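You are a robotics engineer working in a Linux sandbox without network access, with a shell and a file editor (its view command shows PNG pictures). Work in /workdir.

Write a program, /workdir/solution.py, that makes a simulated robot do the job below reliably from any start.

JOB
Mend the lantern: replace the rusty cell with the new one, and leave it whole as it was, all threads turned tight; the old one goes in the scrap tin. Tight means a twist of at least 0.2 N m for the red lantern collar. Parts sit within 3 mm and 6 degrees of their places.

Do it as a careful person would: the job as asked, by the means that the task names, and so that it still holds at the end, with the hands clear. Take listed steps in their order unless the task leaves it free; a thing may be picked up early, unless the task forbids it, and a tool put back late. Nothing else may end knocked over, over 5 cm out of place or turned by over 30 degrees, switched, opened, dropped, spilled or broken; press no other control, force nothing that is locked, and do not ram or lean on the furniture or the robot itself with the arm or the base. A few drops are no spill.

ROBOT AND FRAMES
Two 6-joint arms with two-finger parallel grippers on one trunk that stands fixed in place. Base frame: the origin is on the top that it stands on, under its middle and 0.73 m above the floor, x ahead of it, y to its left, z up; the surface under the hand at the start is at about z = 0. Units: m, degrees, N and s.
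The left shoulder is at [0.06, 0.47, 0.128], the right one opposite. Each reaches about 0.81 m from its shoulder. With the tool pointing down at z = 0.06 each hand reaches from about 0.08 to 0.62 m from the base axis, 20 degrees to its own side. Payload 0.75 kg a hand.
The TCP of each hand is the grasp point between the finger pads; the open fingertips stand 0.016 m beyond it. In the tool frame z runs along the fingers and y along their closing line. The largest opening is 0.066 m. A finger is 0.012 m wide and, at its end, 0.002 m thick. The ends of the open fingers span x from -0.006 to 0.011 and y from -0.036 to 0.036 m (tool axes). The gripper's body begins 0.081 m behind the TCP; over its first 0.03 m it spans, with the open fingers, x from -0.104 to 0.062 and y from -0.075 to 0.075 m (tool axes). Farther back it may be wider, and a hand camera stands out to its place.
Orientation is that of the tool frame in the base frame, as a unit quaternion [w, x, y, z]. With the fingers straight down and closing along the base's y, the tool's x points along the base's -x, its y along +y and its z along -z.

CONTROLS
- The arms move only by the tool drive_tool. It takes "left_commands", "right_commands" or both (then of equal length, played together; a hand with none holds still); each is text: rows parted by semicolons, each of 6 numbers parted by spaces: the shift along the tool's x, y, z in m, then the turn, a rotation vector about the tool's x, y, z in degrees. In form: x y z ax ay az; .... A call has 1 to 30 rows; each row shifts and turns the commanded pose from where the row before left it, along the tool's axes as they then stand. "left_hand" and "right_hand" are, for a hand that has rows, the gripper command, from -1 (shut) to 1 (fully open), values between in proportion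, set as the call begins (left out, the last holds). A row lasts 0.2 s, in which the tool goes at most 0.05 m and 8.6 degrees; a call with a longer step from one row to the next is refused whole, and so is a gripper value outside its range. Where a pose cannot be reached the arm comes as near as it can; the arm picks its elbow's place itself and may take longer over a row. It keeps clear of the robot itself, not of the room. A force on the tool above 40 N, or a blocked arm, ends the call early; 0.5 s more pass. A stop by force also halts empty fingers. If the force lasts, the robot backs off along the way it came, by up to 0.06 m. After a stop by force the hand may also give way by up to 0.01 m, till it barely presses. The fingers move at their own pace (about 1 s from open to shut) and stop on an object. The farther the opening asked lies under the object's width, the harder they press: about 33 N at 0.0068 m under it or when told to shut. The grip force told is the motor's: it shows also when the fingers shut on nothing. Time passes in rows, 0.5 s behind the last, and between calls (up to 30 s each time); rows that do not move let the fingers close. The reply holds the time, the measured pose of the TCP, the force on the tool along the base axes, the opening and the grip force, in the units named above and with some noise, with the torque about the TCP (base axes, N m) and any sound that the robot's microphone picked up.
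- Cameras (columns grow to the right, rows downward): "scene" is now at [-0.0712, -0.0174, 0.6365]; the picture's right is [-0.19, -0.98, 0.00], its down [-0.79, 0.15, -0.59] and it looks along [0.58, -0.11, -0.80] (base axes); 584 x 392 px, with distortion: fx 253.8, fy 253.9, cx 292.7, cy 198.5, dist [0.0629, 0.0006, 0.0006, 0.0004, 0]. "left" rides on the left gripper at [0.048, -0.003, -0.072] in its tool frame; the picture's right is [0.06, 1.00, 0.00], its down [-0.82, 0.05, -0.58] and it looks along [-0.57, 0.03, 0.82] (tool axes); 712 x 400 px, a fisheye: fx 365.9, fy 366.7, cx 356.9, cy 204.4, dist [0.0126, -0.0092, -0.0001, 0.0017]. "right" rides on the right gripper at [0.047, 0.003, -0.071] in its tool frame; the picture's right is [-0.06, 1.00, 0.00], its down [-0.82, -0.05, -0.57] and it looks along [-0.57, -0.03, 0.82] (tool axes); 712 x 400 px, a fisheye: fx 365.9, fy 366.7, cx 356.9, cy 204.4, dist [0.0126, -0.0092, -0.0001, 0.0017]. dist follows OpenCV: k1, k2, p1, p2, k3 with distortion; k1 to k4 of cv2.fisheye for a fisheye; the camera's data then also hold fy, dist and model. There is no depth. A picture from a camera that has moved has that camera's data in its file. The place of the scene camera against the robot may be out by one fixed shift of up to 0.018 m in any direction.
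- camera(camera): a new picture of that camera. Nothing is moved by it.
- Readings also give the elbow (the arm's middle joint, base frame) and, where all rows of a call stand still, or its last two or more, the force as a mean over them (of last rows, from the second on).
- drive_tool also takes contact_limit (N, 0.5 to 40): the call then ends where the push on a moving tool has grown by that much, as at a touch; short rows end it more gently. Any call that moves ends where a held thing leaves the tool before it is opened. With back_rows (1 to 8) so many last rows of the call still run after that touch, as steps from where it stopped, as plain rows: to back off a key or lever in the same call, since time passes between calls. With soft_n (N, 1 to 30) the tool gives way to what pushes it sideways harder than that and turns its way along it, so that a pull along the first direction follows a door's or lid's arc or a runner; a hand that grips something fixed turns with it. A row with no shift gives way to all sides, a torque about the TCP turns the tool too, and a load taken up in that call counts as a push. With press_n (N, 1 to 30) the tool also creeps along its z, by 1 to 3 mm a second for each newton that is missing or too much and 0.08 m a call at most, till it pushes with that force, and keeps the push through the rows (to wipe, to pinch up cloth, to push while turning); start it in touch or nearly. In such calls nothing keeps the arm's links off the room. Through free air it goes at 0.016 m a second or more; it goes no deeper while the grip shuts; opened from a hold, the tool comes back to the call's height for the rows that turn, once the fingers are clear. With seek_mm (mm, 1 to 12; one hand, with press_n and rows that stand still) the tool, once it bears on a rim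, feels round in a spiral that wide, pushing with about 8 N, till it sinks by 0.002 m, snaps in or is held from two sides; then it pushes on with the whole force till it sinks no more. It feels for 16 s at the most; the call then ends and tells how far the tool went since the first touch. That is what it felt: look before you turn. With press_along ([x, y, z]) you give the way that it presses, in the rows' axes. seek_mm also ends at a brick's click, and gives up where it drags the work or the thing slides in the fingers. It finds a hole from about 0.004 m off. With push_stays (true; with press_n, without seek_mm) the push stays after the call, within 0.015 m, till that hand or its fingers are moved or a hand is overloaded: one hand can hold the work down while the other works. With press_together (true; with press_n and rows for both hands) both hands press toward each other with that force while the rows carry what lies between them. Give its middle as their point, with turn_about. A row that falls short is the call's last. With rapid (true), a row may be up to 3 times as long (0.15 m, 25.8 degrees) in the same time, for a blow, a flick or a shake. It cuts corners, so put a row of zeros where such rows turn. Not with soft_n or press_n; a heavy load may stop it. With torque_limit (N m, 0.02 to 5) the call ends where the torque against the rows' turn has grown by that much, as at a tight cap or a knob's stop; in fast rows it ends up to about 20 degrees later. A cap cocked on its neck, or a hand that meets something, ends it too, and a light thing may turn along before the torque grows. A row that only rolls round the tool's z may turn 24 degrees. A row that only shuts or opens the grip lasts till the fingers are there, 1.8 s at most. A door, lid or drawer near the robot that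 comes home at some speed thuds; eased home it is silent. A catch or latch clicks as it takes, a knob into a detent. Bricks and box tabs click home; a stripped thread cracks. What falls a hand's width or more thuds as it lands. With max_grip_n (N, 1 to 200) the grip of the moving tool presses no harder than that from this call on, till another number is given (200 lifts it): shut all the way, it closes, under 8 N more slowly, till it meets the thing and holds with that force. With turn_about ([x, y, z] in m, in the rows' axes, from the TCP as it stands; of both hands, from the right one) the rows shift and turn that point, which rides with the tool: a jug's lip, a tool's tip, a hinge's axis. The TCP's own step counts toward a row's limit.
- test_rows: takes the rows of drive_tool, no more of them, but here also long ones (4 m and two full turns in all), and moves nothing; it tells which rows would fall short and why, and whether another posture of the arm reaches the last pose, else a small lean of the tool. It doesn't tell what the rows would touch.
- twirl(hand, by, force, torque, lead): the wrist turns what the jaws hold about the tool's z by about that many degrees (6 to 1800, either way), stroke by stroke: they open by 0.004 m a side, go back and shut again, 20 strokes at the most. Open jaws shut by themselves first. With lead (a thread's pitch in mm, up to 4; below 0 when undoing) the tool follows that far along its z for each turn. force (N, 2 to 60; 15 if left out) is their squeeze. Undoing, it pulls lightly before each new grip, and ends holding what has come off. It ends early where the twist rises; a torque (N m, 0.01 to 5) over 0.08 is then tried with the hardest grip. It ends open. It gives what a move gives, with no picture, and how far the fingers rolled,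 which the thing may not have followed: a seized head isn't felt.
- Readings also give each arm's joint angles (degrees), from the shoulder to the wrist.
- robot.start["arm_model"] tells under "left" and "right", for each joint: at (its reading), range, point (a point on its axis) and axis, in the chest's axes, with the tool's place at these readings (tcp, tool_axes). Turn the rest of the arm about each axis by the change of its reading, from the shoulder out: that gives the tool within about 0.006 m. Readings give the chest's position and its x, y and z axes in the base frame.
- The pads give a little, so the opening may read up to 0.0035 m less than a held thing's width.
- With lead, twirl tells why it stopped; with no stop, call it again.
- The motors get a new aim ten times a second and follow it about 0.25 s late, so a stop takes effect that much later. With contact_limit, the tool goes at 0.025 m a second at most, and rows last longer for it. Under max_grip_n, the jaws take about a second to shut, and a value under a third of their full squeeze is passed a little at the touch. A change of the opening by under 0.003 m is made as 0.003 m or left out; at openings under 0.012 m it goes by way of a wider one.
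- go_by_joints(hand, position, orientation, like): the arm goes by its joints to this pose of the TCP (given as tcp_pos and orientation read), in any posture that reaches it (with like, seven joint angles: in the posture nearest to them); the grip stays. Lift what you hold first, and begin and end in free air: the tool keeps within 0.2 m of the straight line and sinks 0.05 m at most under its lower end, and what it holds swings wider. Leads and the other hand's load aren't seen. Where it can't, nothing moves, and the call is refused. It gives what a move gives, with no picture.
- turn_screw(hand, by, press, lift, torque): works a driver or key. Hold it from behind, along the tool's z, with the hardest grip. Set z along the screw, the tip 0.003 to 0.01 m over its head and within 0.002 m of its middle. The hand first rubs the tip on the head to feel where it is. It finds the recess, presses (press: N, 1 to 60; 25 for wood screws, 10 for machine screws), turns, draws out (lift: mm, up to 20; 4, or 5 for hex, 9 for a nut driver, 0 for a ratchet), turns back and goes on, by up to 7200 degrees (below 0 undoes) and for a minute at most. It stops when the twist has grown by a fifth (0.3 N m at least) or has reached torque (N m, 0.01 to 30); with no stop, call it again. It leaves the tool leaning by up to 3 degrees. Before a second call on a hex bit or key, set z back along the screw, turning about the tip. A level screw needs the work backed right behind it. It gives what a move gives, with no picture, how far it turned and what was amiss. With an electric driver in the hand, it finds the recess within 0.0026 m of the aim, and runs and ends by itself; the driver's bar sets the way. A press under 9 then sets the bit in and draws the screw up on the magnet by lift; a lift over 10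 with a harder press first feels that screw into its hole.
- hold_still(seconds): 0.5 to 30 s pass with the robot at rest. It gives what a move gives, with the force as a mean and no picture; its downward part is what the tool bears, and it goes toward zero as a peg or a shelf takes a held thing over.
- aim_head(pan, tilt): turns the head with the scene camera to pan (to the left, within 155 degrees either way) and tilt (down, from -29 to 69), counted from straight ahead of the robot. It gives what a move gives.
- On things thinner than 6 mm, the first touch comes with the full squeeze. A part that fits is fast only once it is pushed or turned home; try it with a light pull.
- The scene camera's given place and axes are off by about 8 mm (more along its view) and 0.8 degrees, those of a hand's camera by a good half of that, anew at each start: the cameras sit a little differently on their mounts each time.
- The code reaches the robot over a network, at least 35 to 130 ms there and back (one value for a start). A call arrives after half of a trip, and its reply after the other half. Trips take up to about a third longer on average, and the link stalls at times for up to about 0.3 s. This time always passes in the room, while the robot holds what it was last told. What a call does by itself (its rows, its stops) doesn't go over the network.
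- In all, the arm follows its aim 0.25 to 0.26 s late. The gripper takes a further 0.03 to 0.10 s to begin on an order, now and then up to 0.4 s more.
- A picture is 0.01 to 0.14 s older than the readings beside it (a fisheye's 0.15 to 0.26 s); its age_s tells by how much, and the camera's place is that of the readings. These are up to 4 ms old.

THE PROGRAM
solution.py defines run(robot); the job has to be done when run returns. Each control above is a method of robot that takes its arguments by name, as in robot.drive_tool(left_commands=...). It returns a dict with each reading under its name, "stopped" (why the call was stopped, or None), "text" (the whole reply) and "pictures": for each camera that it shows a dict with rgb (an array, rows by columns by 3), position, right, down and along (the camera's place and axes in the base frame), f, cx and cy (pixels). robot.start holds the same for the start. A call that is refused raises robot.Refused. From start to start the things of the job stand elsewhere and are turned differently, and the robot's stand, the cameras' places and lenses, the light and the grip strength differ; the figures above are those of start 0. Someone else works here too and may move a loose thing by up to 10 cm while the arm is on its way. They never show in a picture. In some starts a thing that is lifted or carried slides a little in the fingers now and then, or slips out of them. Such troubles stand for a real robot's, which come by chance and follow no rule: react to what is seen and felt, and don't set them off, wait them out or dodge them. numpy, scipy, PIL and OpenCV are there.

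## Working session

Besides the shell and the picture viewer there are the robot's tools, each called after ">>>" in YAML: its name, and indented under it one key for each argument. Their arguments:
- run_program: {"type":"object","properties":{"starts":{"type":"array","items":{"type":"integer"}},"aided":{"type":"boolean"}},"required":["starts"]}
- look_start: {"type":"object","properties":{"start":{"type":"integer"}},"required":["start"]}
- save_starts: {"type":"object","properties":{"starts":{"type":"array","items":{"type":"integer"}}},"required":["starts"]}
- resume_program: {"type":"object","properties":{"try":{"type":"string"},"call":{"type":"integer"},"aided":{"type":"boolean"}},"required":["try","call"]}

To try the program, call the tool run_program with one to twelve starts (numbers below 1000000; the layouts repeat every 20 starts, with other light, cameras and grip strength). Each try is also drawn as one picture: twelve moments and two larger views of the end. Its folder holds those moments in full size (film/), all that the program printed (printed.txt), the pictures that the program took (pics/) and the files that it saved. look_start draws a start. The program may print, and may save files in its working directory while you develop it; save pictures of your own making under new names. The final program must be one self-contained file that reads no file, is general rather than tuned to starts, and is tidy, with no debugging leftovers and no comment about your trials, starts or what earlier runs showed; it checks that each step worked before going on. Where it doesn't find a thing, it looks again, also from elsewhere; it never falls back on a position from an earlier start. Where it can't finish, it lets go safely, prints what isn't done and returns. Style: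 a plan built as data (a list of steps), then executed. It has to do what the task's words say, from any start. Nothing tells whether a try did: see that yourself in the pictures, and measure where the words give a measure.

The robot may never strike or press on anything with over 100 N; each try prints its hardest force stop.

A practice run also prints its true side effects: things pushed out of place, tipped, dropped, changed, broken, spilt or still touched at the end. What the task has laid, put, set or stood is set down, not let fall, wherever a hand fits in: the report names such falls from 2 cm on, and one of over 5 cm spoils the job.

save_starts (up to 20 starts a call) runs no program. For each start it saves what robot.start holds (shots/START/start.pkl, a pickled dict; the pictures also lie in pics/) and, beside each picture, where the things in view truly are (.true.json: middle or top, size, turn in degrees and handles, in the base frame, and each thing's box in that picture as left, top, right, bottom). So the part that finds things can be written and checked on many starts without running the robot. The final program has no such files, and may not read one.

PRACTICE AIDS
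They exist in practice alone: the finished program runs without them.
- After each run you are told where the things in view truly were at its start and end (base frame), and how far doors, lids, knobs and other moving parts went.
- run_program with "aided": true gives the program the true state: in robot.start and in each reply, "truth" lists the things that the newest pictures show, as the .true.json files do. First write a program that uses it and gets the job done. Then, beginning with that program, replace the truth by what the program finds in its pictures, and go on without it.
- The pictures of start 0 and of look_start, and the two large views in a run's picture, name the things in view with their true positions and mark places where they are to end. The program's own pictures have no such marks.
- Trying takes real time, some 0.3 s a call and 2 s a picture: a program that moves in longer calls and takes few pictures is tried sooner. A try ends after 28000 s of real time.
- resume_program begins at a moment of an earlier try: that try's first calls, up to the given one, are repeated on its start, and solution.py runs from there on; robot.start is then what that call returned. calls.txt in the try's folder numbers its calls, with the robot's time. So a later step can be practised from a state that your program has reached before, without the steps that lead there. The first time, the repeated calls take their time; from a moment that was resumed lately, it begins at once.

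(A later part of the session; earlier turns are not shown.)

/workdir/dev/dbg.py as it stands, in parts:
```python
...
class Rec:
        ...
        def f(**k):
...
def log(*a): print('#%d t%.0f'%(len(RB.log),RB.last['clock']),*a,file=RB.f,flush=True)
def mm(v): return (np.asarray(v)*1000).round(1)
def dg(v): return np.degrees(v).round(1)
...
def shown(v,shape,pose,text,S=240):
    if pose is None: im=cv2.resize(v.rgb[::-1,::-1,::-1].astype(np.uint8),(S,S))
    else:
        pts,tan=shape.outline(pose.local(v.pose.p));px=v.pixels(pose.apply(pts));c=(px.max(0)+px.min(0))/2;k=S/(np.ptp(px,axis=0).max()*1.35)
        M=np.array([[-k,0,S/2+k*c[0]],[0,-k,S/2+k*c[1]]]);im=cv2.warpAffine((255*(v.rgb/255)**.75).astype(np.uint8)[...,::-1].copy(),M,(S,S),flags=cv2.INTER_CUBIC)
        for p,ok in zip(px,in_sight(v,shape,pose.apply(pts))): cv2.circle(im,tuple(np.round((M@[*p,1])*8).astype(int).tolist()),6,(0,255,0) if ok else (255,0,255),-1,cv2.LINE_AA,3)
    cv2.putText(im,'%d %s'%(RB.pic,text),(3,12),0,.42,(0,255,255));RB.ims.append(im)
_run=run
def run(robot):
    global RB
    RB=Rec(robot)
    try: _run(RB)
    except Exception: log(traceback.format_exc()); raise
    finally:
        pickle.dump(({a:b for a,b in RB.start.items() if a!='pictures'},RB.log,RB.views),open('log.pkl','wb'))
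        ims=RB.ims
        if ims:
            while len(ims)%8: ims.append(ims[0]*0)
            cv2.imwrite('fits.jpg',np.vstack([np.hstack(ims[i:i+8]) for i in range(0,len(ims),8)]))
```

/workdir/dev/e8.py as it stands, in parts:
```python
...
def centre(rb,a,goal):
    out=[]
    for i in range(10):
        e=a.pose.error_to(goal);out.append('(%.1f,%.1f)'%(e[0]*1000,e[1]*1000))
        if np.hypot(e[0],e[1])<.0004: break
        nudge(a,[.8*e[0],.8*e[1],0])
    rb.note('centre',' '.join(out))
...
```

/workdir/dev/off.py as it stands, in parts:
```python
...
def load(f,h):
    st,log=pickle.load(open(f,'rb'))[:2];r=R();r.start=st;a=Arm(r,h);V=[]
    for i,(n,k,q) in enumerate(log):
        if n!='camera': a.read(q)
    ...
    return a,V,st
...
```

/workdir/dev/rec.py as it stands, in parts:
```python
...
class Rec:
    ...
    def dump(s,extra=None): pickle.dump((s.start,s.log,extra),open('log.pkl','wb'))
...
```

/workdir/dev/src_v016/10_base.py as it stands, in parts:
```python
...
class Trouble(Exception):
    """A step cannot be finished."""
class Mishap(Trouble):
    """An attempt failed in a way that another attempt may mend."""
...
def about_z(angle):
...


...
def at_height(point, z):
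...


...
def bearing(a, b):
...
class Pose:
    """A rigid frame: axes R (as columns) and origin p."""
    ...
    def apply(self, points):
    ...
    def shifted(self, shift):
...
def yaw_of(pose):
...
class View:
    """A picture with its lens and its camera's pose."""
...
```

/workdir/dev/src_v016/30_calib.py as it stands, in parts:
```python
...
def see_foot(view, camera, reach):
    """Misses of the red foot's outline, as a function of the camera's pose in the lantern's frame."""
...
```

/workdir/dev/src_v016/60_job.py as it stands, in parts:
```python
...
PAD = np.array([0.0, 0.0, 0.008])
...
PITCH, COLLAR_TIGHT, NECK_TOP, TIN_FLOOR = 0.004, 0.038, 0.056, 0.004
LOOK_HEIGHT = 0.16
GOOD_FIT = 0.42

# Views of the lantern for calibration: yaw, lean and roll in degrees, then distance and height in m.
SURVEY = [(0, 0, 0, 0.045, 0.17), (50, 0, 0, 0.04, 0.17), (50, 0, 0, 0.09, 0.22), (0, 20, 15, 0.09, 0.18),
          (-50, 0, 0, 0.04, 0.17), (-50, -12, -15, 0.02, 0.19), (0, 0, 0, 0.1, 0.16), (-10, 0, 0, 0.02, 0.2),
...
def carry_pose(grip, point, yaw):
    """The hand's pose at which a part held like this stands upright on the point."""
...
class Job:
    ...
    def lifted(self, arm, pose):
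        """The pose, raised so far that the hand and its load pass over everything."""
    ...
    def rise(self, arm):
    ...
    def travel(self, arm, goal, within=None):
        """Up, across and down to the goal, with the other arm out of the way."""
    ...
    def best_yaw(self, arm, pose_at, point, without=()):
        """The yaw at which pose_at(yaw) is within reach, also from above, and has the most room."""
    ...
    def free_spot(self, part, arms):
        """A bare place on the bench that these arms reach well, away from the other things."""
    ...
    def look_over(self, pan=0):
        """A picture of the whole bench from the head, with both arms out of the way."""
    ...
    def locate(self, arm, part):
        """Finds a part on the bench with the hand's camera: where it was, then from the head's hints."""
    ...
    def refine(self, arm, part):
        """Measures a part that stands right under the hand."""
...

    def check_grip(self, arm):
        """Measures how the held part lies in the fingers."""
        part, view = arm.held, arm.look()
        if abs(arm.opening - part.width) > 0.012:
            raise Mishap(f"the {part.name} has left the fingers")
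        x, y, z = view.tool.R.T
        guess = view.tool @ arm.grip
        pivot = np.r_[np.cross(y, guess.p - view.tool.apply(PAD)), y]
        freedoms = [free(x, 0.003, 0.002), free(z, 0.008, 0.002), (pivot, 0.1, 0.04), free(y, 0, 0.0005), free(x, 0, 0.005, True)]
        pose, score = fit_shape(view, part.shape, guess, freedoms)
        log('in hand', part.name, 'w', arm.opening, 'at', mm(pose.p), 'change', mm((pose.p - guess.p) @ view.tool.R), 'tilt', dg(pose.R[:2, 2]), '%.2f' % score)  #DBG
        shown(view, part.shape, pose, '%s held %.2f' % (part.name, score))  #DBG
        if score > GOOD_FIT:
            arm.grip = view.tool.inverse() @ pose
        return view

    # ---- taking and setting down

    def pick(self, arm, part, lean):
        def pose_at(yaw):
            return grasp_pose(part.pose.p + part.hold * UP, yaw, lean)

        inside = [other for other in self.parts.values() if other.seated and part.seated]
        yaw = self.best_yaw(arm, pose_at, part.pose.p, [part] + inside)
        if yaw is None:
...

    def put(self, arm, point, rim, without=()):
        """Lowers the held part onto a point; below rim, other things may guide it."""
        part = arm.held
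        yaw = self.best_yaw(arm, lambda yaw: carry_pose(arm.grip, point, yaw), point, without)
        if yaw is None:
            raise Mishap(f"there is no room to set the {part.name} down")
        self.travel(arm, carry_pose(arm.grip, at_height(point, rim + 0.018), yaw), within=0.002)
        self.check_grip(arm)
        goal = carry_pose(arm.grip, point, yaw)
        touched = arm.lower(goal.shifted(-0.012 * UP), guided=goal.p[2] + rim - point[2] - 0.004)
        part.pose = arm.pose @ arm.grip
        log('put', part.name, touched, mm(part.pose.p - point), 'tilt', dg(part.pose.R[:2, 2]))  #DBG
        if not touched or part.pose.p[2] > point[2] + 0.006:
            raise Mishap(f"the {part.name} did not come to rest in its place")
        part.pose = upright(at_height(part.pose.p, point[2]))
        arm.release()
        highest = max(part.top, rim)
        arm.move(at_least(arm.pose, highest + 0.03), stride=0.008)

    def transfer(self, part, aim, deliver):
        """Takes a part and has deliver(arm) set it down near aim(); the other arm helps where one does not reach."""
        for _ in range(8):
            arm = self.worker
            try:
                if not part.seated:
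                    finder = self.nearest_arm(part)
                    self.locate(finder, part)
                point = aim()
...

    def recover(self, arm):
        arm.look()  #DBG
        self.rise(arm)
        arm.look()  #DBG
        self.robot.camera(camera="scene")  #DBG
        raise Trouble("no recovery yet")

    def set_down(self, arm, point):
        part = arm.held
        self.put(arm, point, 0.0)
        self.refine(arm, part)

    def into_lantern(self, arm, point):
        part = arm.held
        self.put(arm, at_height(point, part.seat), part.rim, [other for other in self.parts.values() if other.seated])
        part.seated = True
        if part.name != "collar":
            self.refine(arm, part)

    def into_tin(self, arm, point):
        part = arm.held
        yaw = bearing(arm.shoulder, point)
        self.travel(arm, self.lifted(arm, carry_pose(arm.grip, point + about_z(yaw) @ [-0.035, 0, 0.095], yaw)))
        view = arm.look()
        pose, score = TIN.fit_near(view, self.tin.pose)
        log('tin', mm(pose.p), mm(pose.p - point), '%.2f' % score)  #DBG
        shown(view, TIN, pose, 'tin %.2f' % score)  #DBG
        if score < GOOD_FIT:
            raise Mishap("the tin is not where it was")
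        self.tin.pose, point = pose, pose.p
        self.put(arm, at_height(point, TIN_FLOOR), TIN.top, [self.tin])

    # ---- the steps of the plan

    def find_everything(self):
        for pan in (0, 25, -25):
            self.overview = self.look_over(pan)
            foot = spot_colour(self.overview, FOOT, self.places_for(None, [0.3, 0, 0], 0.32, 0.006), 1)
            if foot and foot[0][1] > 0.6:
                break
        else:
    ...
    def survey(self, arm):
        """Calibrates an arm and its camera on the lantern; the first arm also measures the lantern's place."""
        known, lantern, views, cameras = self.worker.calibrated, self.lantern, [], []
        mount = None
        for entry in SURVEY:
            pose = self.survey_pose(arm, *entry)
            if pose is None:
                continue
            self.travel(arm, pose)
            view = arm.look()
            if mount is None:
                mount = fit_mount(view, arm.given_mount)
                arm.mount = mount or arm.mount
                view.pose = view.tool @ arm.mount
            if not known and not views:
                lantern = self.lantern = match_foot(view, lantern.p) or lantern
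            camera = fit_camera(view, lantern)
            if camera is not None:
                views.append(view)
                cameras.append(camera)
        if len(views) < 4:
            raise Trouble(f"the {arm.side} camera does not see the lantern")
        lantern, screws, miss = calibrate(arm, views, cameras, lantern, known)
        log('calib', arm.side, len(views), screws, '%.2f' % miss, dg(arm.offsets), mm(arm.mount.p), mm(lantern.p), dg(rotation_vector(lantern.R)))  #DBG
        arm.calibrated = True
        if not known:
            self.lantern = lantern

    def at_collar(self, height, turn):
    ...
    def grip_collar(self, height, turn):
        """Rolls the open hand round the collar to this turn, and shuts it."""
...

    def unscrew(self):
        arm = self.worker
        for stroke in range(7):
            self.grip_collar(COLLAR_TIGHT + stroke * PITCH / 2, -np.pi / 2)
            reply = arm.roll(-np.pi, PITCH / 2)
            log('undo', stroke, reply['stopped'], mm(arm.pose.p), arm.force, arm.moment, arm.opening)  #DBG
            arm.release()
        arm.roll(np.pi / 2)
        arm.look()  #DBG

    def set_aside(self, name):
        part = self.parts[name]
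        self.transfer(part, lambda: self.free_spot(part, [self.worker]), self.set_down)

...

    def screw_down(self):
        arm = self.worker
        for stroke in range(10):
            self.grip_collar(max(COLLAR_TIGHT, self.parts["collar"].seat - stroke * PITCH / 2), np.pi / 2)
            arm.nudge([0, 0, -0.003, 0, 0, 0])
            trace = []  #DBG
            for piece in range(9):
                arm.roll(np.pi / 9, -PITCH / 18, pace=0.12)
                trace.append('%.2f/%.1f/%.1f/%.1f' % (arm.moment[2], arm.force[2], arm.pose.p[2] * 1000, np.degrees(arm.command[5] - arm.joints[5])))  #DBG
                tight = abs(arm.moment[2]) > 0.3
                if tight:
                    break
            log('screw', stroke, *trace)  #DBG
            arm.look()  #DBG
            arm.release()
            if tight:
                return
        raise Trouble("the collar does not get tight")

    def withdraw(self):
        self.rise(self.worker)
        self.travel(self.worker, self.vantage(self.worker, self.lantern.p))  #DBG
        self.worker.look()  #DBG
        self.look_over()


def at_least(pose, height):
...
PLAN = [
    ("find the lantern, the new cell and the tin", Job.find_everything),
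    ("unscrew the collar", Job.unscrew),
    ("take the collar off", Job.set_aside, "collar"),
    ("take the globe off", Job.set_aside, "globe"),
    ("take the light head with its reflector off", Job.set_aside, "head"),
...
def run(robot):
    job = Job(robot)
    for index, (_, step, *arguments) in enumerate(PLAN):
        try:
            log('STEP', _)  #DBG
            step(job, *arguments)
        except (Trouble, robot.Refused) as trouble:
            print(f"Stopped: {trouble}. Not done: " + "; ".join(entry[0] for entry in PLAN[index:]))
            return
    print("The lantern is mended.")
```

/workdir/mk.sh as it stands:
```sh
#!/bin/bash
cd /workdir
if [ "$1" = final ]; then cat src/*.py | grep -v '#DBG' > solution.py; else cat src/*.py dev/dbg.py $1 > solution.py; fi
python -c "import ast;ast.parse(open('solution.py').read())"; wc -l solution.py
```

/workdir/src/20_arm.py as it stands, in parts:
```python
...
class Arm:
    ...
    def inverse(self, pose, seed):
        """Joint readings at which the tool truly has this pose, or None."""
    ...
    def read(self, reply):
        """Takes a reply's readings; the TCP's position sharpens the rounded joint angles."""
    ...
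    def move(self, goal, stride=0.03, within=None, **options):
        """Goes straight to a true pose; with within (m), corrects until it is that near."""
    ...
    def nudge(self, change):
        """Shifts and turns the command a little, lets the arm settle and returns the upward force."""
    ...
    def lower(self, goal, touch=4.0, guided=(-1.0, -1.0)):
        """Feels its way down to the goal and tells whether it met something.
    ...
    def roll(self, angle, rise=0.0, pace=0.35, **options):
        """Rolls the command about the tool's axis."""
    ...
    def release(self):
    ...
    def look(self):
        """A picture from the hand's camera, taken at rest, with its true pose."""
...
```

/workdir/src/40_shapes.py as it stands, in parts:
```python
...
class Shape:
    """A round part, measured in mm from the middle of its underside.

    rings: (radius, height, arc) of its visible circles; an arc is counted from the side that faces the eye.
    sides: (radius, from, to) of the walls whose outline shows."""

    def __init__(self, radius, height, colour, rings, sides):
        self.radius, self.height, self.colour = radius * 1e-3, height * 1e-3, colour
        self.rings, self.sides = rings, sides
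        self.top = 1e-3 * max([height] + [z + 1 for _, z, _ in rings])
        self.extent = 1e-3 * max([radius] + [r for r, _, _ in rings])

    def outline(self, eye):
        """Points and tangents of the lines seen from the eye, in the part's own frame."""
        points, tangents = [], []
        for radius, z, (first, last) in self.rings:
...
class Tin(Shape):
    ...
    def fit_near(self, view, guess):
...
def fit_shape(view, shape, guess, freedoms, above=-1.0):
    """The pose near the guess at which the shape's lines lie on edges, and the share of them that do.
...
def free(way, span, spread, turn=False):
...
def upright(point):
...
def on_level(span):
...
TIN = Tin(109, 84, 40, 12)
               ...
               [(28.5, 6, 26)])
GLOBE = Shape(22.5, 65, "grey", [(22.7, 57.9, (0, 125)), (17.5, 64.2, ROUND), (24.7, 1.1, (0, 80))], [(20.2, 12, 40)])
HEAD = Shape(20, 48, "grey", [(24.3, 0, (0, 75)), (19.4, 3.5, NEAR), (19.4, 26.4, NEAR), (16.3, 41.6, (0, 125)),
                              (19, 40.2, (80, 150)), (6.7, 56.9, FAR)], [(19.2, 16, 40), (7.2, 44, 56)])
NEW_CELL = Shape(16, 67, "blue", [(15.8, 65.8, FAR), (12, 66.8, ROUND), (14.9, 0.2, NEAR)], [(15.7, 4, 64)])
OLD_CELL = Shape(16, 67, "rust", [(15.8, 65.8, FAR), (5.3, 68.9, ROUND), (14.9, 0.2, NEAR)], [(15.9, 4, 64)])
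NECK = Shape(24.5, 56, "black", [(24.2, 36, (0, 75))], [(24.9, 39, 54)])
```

View /workdir/dev/m.png

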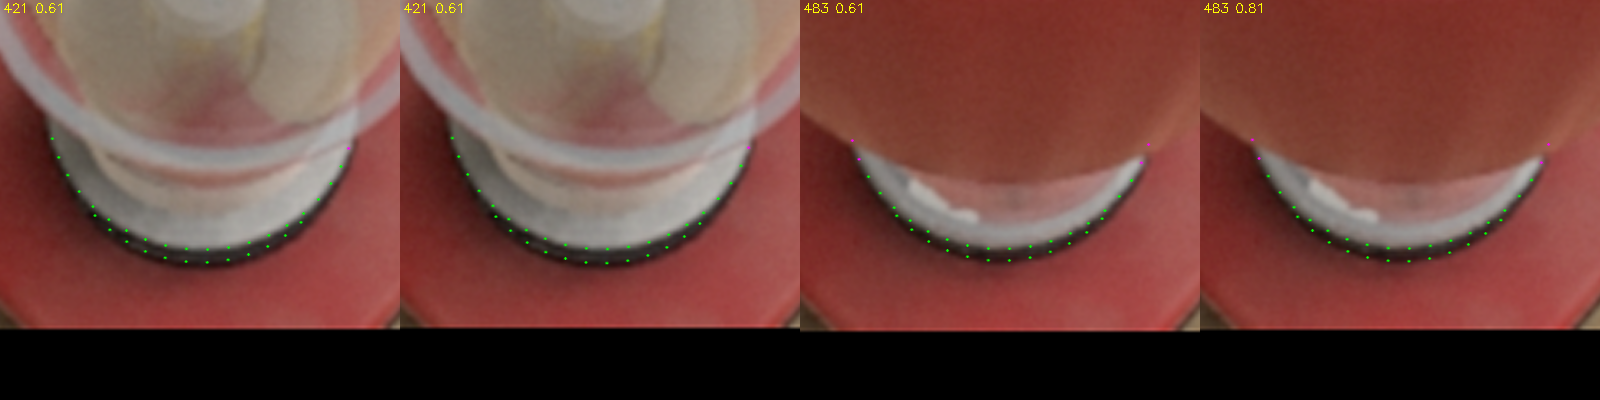

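```bash
cd /workdir; python - <<'E'
def sub(p,a,b,n=1):
    s=open(p).read(); assert s.count(a)>=1,(p,a); open(p,'w').write(s.replace(a,b) if n==0 else s.replace(a,b,n))
def between(p,a,b,new):
    s=open(p).read(); i=s.index(a); j=s.index(b,i+1); open(p,'w').write(s[:i]+new+s[j:])
S='src/40_shapes.py'
sub(S,'NECK = Shape(24.5, 56, "black", [(24.2, 36, (0, 75))], [(24.9, 39, 54)])',
'''NECK = Shape(24.5, 56, None, [(24.1, 55.4, (70, 130)), (24.2, 36, (0, 75))], [(24.9, 39, 54)])
CAPPED_NECK = Shape(24.5, 58, None, [(24.4, 58, (0, 75)), (24.2, 36, (0, 50))], [])''')
J='src/60_job.py'
sub(J,"GOOD_FIT = 0.42\n","""GOOD_FIT = 0.42
TIGHT_TWIST = 0.27
AIMS = 1e-3 * np.array([(0, 0, 0), (0, 0, 0), (1.5, 0, 0), (-1.5, 0, 0), (0, 1.5, 0), (0, -1.5, 0)])
""")
between(J,"    def check_grip(","    # ---- taking",'''    def check_grip(self, arm):
        """Measures how the held part lies in the fingers; a tilt is believed only if it fits clearly better."""
        part, view = arm.held, arm.look()
        if abs(arm.opening - part.width) > 0.012:
            raise Mishap(f"the {part.name} has left the fingers")
        x, y, z = view.tool.R.T
        guess = view.tool @ arm.grip
        pivot = np.r_[np.cross(y, guess.p - view.tool.apply(PAD)), y]
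        shifts = [free(x, 0.003, 0.002), free(z, 0.008, 0.002), free(y, 0, 0.0005)]
        pose, score = fit_shape(view, part.shape, guess, shifts)
        tilted = fit_shape(view, part.shape, guess, shifts + [(pivot, 0.1, 0.04)])
        s0 = score  #DBG
        if tilted[1] > score + part.shape.doubt:
            pose, score = tilted
        log('in hand', part.name, 'w', arm.opening, 'at', mm(pose.p), 'change', mm((pose.p - guess.p) @ view.tool.R), 'tilt', dg(pose.R[:2, 2]), '%.2f' % s0, dg(tilted[0].R[:2, 2]), '%.2f' % tilted[1])  #DBG
        shown(view, part.shape, pose, '%s held %.2f' % (part.name, score))  #DBG
        if score > GOOD_FIT:
            arm.grip = view.tool.inverse() @ pose
        return view

''')
sub(S,'''    sides: (radius, from, to) of the walls whose outline shows."""

    def __init__(self, radius, height, colour, rings, sides):''','''    sides: (radius, from, to) of the walls whose outline shows.
    doubt: the share of its lines that reflections may fake."""

    def __init__(self, radius, height, colour, rings, sides, doubt=0.03):''')
sub(S,"self.rings, self.sides = rings, sides","self.rings, self.sides, self.doubt = rings, sides, doubt")
sub(S,"[(19.2, 16, 40), (7.2, 44, 56)])","[(19.2, 16, 40), (7.2, 44, 56)], doubt=0.15)")
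sub(S,"(24.7, 1.1, (0, 80))], [(20.2, 12, 40)])","(24.7, 1.1, (0, 80))], [(20.2, 12, 40)],\n              doubt=0.1)")

between(J,"    def put(","    def transfer(",'''    def hover(self, arm, point, rim, without=()):
        """Brings the held part upright over a point, clear of the rim, and takes a picture."""
        yaw = self.best_yaw(arm, lambda yaw: carry_pose(arm.grip, point, yaw), point, without)
        if yaw is None:
            raise Mishap(f"there is no room to set the {arm.held.name} down")
        self.travel(arm, carry_pose(arm.grip, at_height(point, rim + 0.018), yaw), within=0.002)
        return self.check_grip(arm)

    def land(self, arm, point, rim):
        """Lowers the held part, and lets go of it if it comes to rest on the point."""
        part, goal = arm.held, carry_pose(arm.grip, point, yaw_of(arm.pose))
        guided = (goal.p[2] + 0.006, goal.p[2] + rim - point[2] + 0.002) if part.enters(rim) else (-1.0, -1.0)
        touched = arm.lower(goal.shifted(-0.012 * UP), guided=guided)
        place = (arm.pose @ arm.grip).p
        log('put', part.name, touched, mm(place - point), 'tilt', dg((arm.pose @ arm.grip).R[:2, 2]))  #DBG
        if not touched or place[2] > point[2] + 0.005:
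            return False
        part.pose = upright(at_height(place, point[2]))
        arm.release()
        arm.move(at_least(arm.pose, max(part.top, rim) + 0.03), stride=0.008)
        return True

''')
sub(J,"""        guided = (goal.p[2] + 0.006, goal.p[2] + rim - point[2] + 0.002) if part.enters(rim) else (-1.0, -1.0)
""","""        guided = (goal.p[2] + 0.005, goal.p[2] + rim - point[2] + 0.002) if rim else (-1.0, -1.0)
""")
sub(J,"def land(self, arm, point, rim):\n        \"\"\"Lowers the held part, and lets go of it if it comes to rest on the point.","def land(self, arm, point, rim=0.0):\n        \"\"\"Lowers the held part, guided from the rim on, and lets go if it comes to rest on the point.")
between(J,"    def recover(","    # ---- the steps",'''    def recover(self, arm):
        """Sets down what is still held, and takes the hand out of the way."""
        part = arm.held
        arm.look()  #DBG
        if part and abs(arm.opening - part.width) < 0.006:
            self.rise(arm)
            self.set_down(arm, self.free_spot(part, [arm]))
        else:
            arm.release()
            self.rise(arm)
        arm.look()  #DBG
        self.look_over()  #DBG

    def set_down(self, arm, point):
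        part = arm.held
        self.hover(arm, point, 0.0)
        if not self.land(arm, point):
            raise Mishap(f"the {part.name} did not come to rest on the bench")
        self.refine(arm, part)

    def into_lantern(self, arm, point):
        part, inside = arm.held, [other for other in self.parts.values() if other.seated]
        neck = CAPPED_NECK if self.parts["head"].seated else NECK
        for aim in AIMS:
            view = self.hover(arm, at_height(point, part.seat), part.rim, inside)
            pose, score = fit_shape(view, neck, upright(at_height(point, 0.0)), on_level(0.004))
            log('neck', mm(pose.p - self.lantern.p), '%.2f' % score)  #DBG
            shown(view, neck, pose, 'neck %.2f' % score)  #DBG
            if score > GOOD_FIT and gap(pose.p, self.lantern.p) < 0.006:
                point = pose.p
            if self.land(arm, at_height(point, part.seat) + aim, part.rim):
                part.seated = True
                return part.name == "collar" or self.refine(arm, part)
        raise Mishap(f"the {part.name} does not go into its place")

    def into_tin(self, arm, point):
        yaw = bearing(arm.shoulder, point)
        self.travel(arm, self.lifted(arm, carry_pose(arm.grip, point + about_z(yaw) @ [-0.035, 0, 0.095], yaw)))
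        view = self.check_grip(arm)
        pose, score = TIN.fit_near(view, self.tin.pose)
        log('tin', mm(pose.p), mm(pose.p - point), '%.2f' % score)  #DBG
        shown(view, TIN, pose, 'tin %.2f' % score)  #DBG
        if score > GOOD_FIT:
            self.tin.pose = pose
        else:
            self.locate(arm, self.tin)
        floor = at_height(self.tin.pose.p, TIN_FLOOR)
        self.hover(arm, floor, TIN.top, [self.tin])
        if not self.land(arm, floor):
            raise Mishap("the cell did not come to rest in the tin")

''')
sub(J,"arm.move(at_least(arm.pose, max(part.top, rim) + 0.03), stride=0.008)","arm.move(at_least(arm.pose, part.top + 0.03), stride=0.008)")
sub(J,"""        if not known:
            self.lantern = lantern
""","""        if known:
            arm.origin = self.lantern.p - lantern.p
        else:
            self.lantern = lantern
""")
between(J,"    def unscrew(","    def set_aside(",'''    def collar_is_free(self):
        """Raises the gripped collar a little, and sees whether the lantern's foot stays down."""
        arm, start = self.worker, self.worker.pose
        arm.move(start.shifted(0.008 * UP), stride=0.004)
        view = arm.look()
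        cameras = [self.lantern.shifted(height * UP).inverse() @ view.pose for height in (0, arm.pose.p[2] - start.p[2])]
        misses = see_foot(view, cameras[0], 12)
        log('free?', mm(arm.pose.p - start.p), [(len(misses(c)), round(float(np.median(misses(c))), 1)) for c in cameras], arm.force)  #DBG
        arm.move(start.shifted(0.001 * UP), stride=0.003)
        stayed, risen = (abs(np.median(misses(camera))) for camera in cameras)
        return not risen < stayed

    def unscrew(self):
        arm, collar = self.worker, self.parts["collar"]
        for stroke in range(14):
            self.grip_collar(min(COLLAR_TIGHT + stroke * PITCH / 2, collar.seat), -np.pi / 2)
            reply = arm.roll(-np.pi, PITCH / 2)
            log('undo', stroke, reply['stopped'], mm(arm.pose.p), arm.force, arm.moment, arm.opening)  #DBG
            undone = COLLAR_TIGHT + (stroke + 1) * PITCH / 2 > collar.seat and self.collar_is_free()
            arm.release()
            if undone:
                return arm.roll(np.pi / 2)
        raise Trouble("the collar does not come off")

''')
between(J,"    def screw_down(","    def withdraw(",'''    def screw_down(self):
        """Turns the collar stroke by stroke until the twist has grown enough above that of free running."""
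        arm, twists = self.worker, []
        for stroke in range(12):
            self.grip_collar(max(COLLAR_TIGHT, self.parts["collar"].seat - stroke * PITCH / 2), np.pi / 2)
            arm.nudge([0, 0, -0.002, 0, 0, 0])
            turned = growth = 0.0
            trace = []  #DBG
            while turned < 3.1 and growth < TIGHT_TWIST:
                angle = np.radians(20 if growth < 0.08 else 8)
                arm.roll(angle, -PITCH * angle / (2 * np.pi), pace=0.12)
                turned += angle
                twists.append(arm.moment[2])
                growth = twists[-1] - np.median(twists[:20])
                trace.append('%.2f/%.0f/%.0f' % (arm.moment[2], arm.force[2], arm.pose.p[2] * 1000))  #DBG
            log('screw', stroke, *trace)  #DBG
            arm.release()
            if growth >= TIGHT_TWIST:
                return
        raise Trouble("the collar does not get tight")

''')
E
python - <<'E'
p='/workdir/dev/dbg.py';s=open(p).read()
s=s.replace("_run=run\n","""def P2(p): return None if p is None else (p.R,p.p)
def UP2(p): return None if p is None else Pose(*p)
ARMKEYS='offsets slack command joints origin calibrated parked opening squeeze force moment'.split()
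def checkpoint(job,index):
    o=job.overview
    st=dict(index=index,start={k:(v if k!='pictures' else {c:dict(d,rgb=np.zeros((4,4,3),np.uint8)) for c,d in v.items()}) for k,v in RB.start.items()},
        lantern=P2(job.lantern),worker=job.worker and job.worker.side,parts={n:{k:(P2(v) if k=='pose' else v) for k,v in p.__dict__.items() if k in('pose','seated')} for n,p in job.parts.items()},
        arms=[dict({k:getattr(a,k) for k in ARMKEYS},mount=P2(a.mount)) for a in job.arms],
        overview=o and dict(rgb=cv2.imencode('.jpg',o.rgb.astype(np.uint8),[1,95])[1].tobytes(),f=o.f[0],fy=o.f[1],cx=o.centre[0],cy=o.centre[1],dist=o.k[:5],position=o.pose.p,right=o.pose.R[:,0],down=o.pose.R[:,1],along=o.pose.R[:,2]))
    RB.checkpoints[len(RB.log)]=st
def restore(job):
    st=globals().get('RESUME')
    if not st: return 0
    job.lantern=UP2(st['lantern'])
    for n,d in st['parts'].items(): job.parts[n].pose=UP2(d['pose']);job.parts[n].seated=d['seated']
    for a,d in zip(job.arms,st['arms']):
        for k in ARMKEYS: setattr(a,k,d[k])
        a.mount=UP2(d['mount'])
    job.worker,job.helper=job.arms if st['worker']=='left' else job.arms[::-1]
    o=st['overview'];job.overview=View(dict(o,rgb=cv2.imdecode(np.frombuffer(o['rgb'],np.uint8),1)))
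    return st['index']
_run=run
""")
s=s.replace("s.pic=0\n","s.pic=0; s.checkpoints={}\n        if globals().get('RESUME'): s.start=RESUME['start']; s.log=[('skip',{},{})]*RESUME['call']\n",1)
s=s.replace("        ims=RB.ims\n","        pickle.dump(RB.checkpoints,open('checkpoints.pkl','wb'))\n        ims=RB.ims\n")
open(p,'w').write(s)
p='/workdir/src/60_job.py';s=open(p).read()
s=s.replace("""    for index, (_, step, *arguments) in enumerate(PLAN):
""","""    first = restore(job)  #DBG
    for index, (_, step, *arguments) in enumerate(PLAN):
        if index < first: continue  #DBG
        checkpoint(job, index)  #DBG
""")
open(p,'w').write(s)
E
cat > dev/res.py <<'E'
import sys,pickle,base64,subprocess
run,call=sys.argv[1],int(sys.argv[2]);C=pickle.load(open(f'runs/{run}/checkpoints.pkl','rb'))
call=max(c for c in C if c<=call);st=dict(C[call],call=call);st['start'].pop('truth',None)
open('dev/resume_state.py','w').write("\nimport base64\nRESUME=pickle.loads(base64.b64decode(%r))\n"%base64.b64encode(pickle.dumps(st))+''.join(open(f).read() for f in sys.argv[3:]))
subprocess.run(['./mk.sh','dev/resume_state.py']);print('resume',run,'call',call,'step',st['index'])
E
./mk.sh; python -m pyflakes solution.py 2>&1 | head
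```

```text
1530 solution.py
python3.13: No module named pyflakes
```

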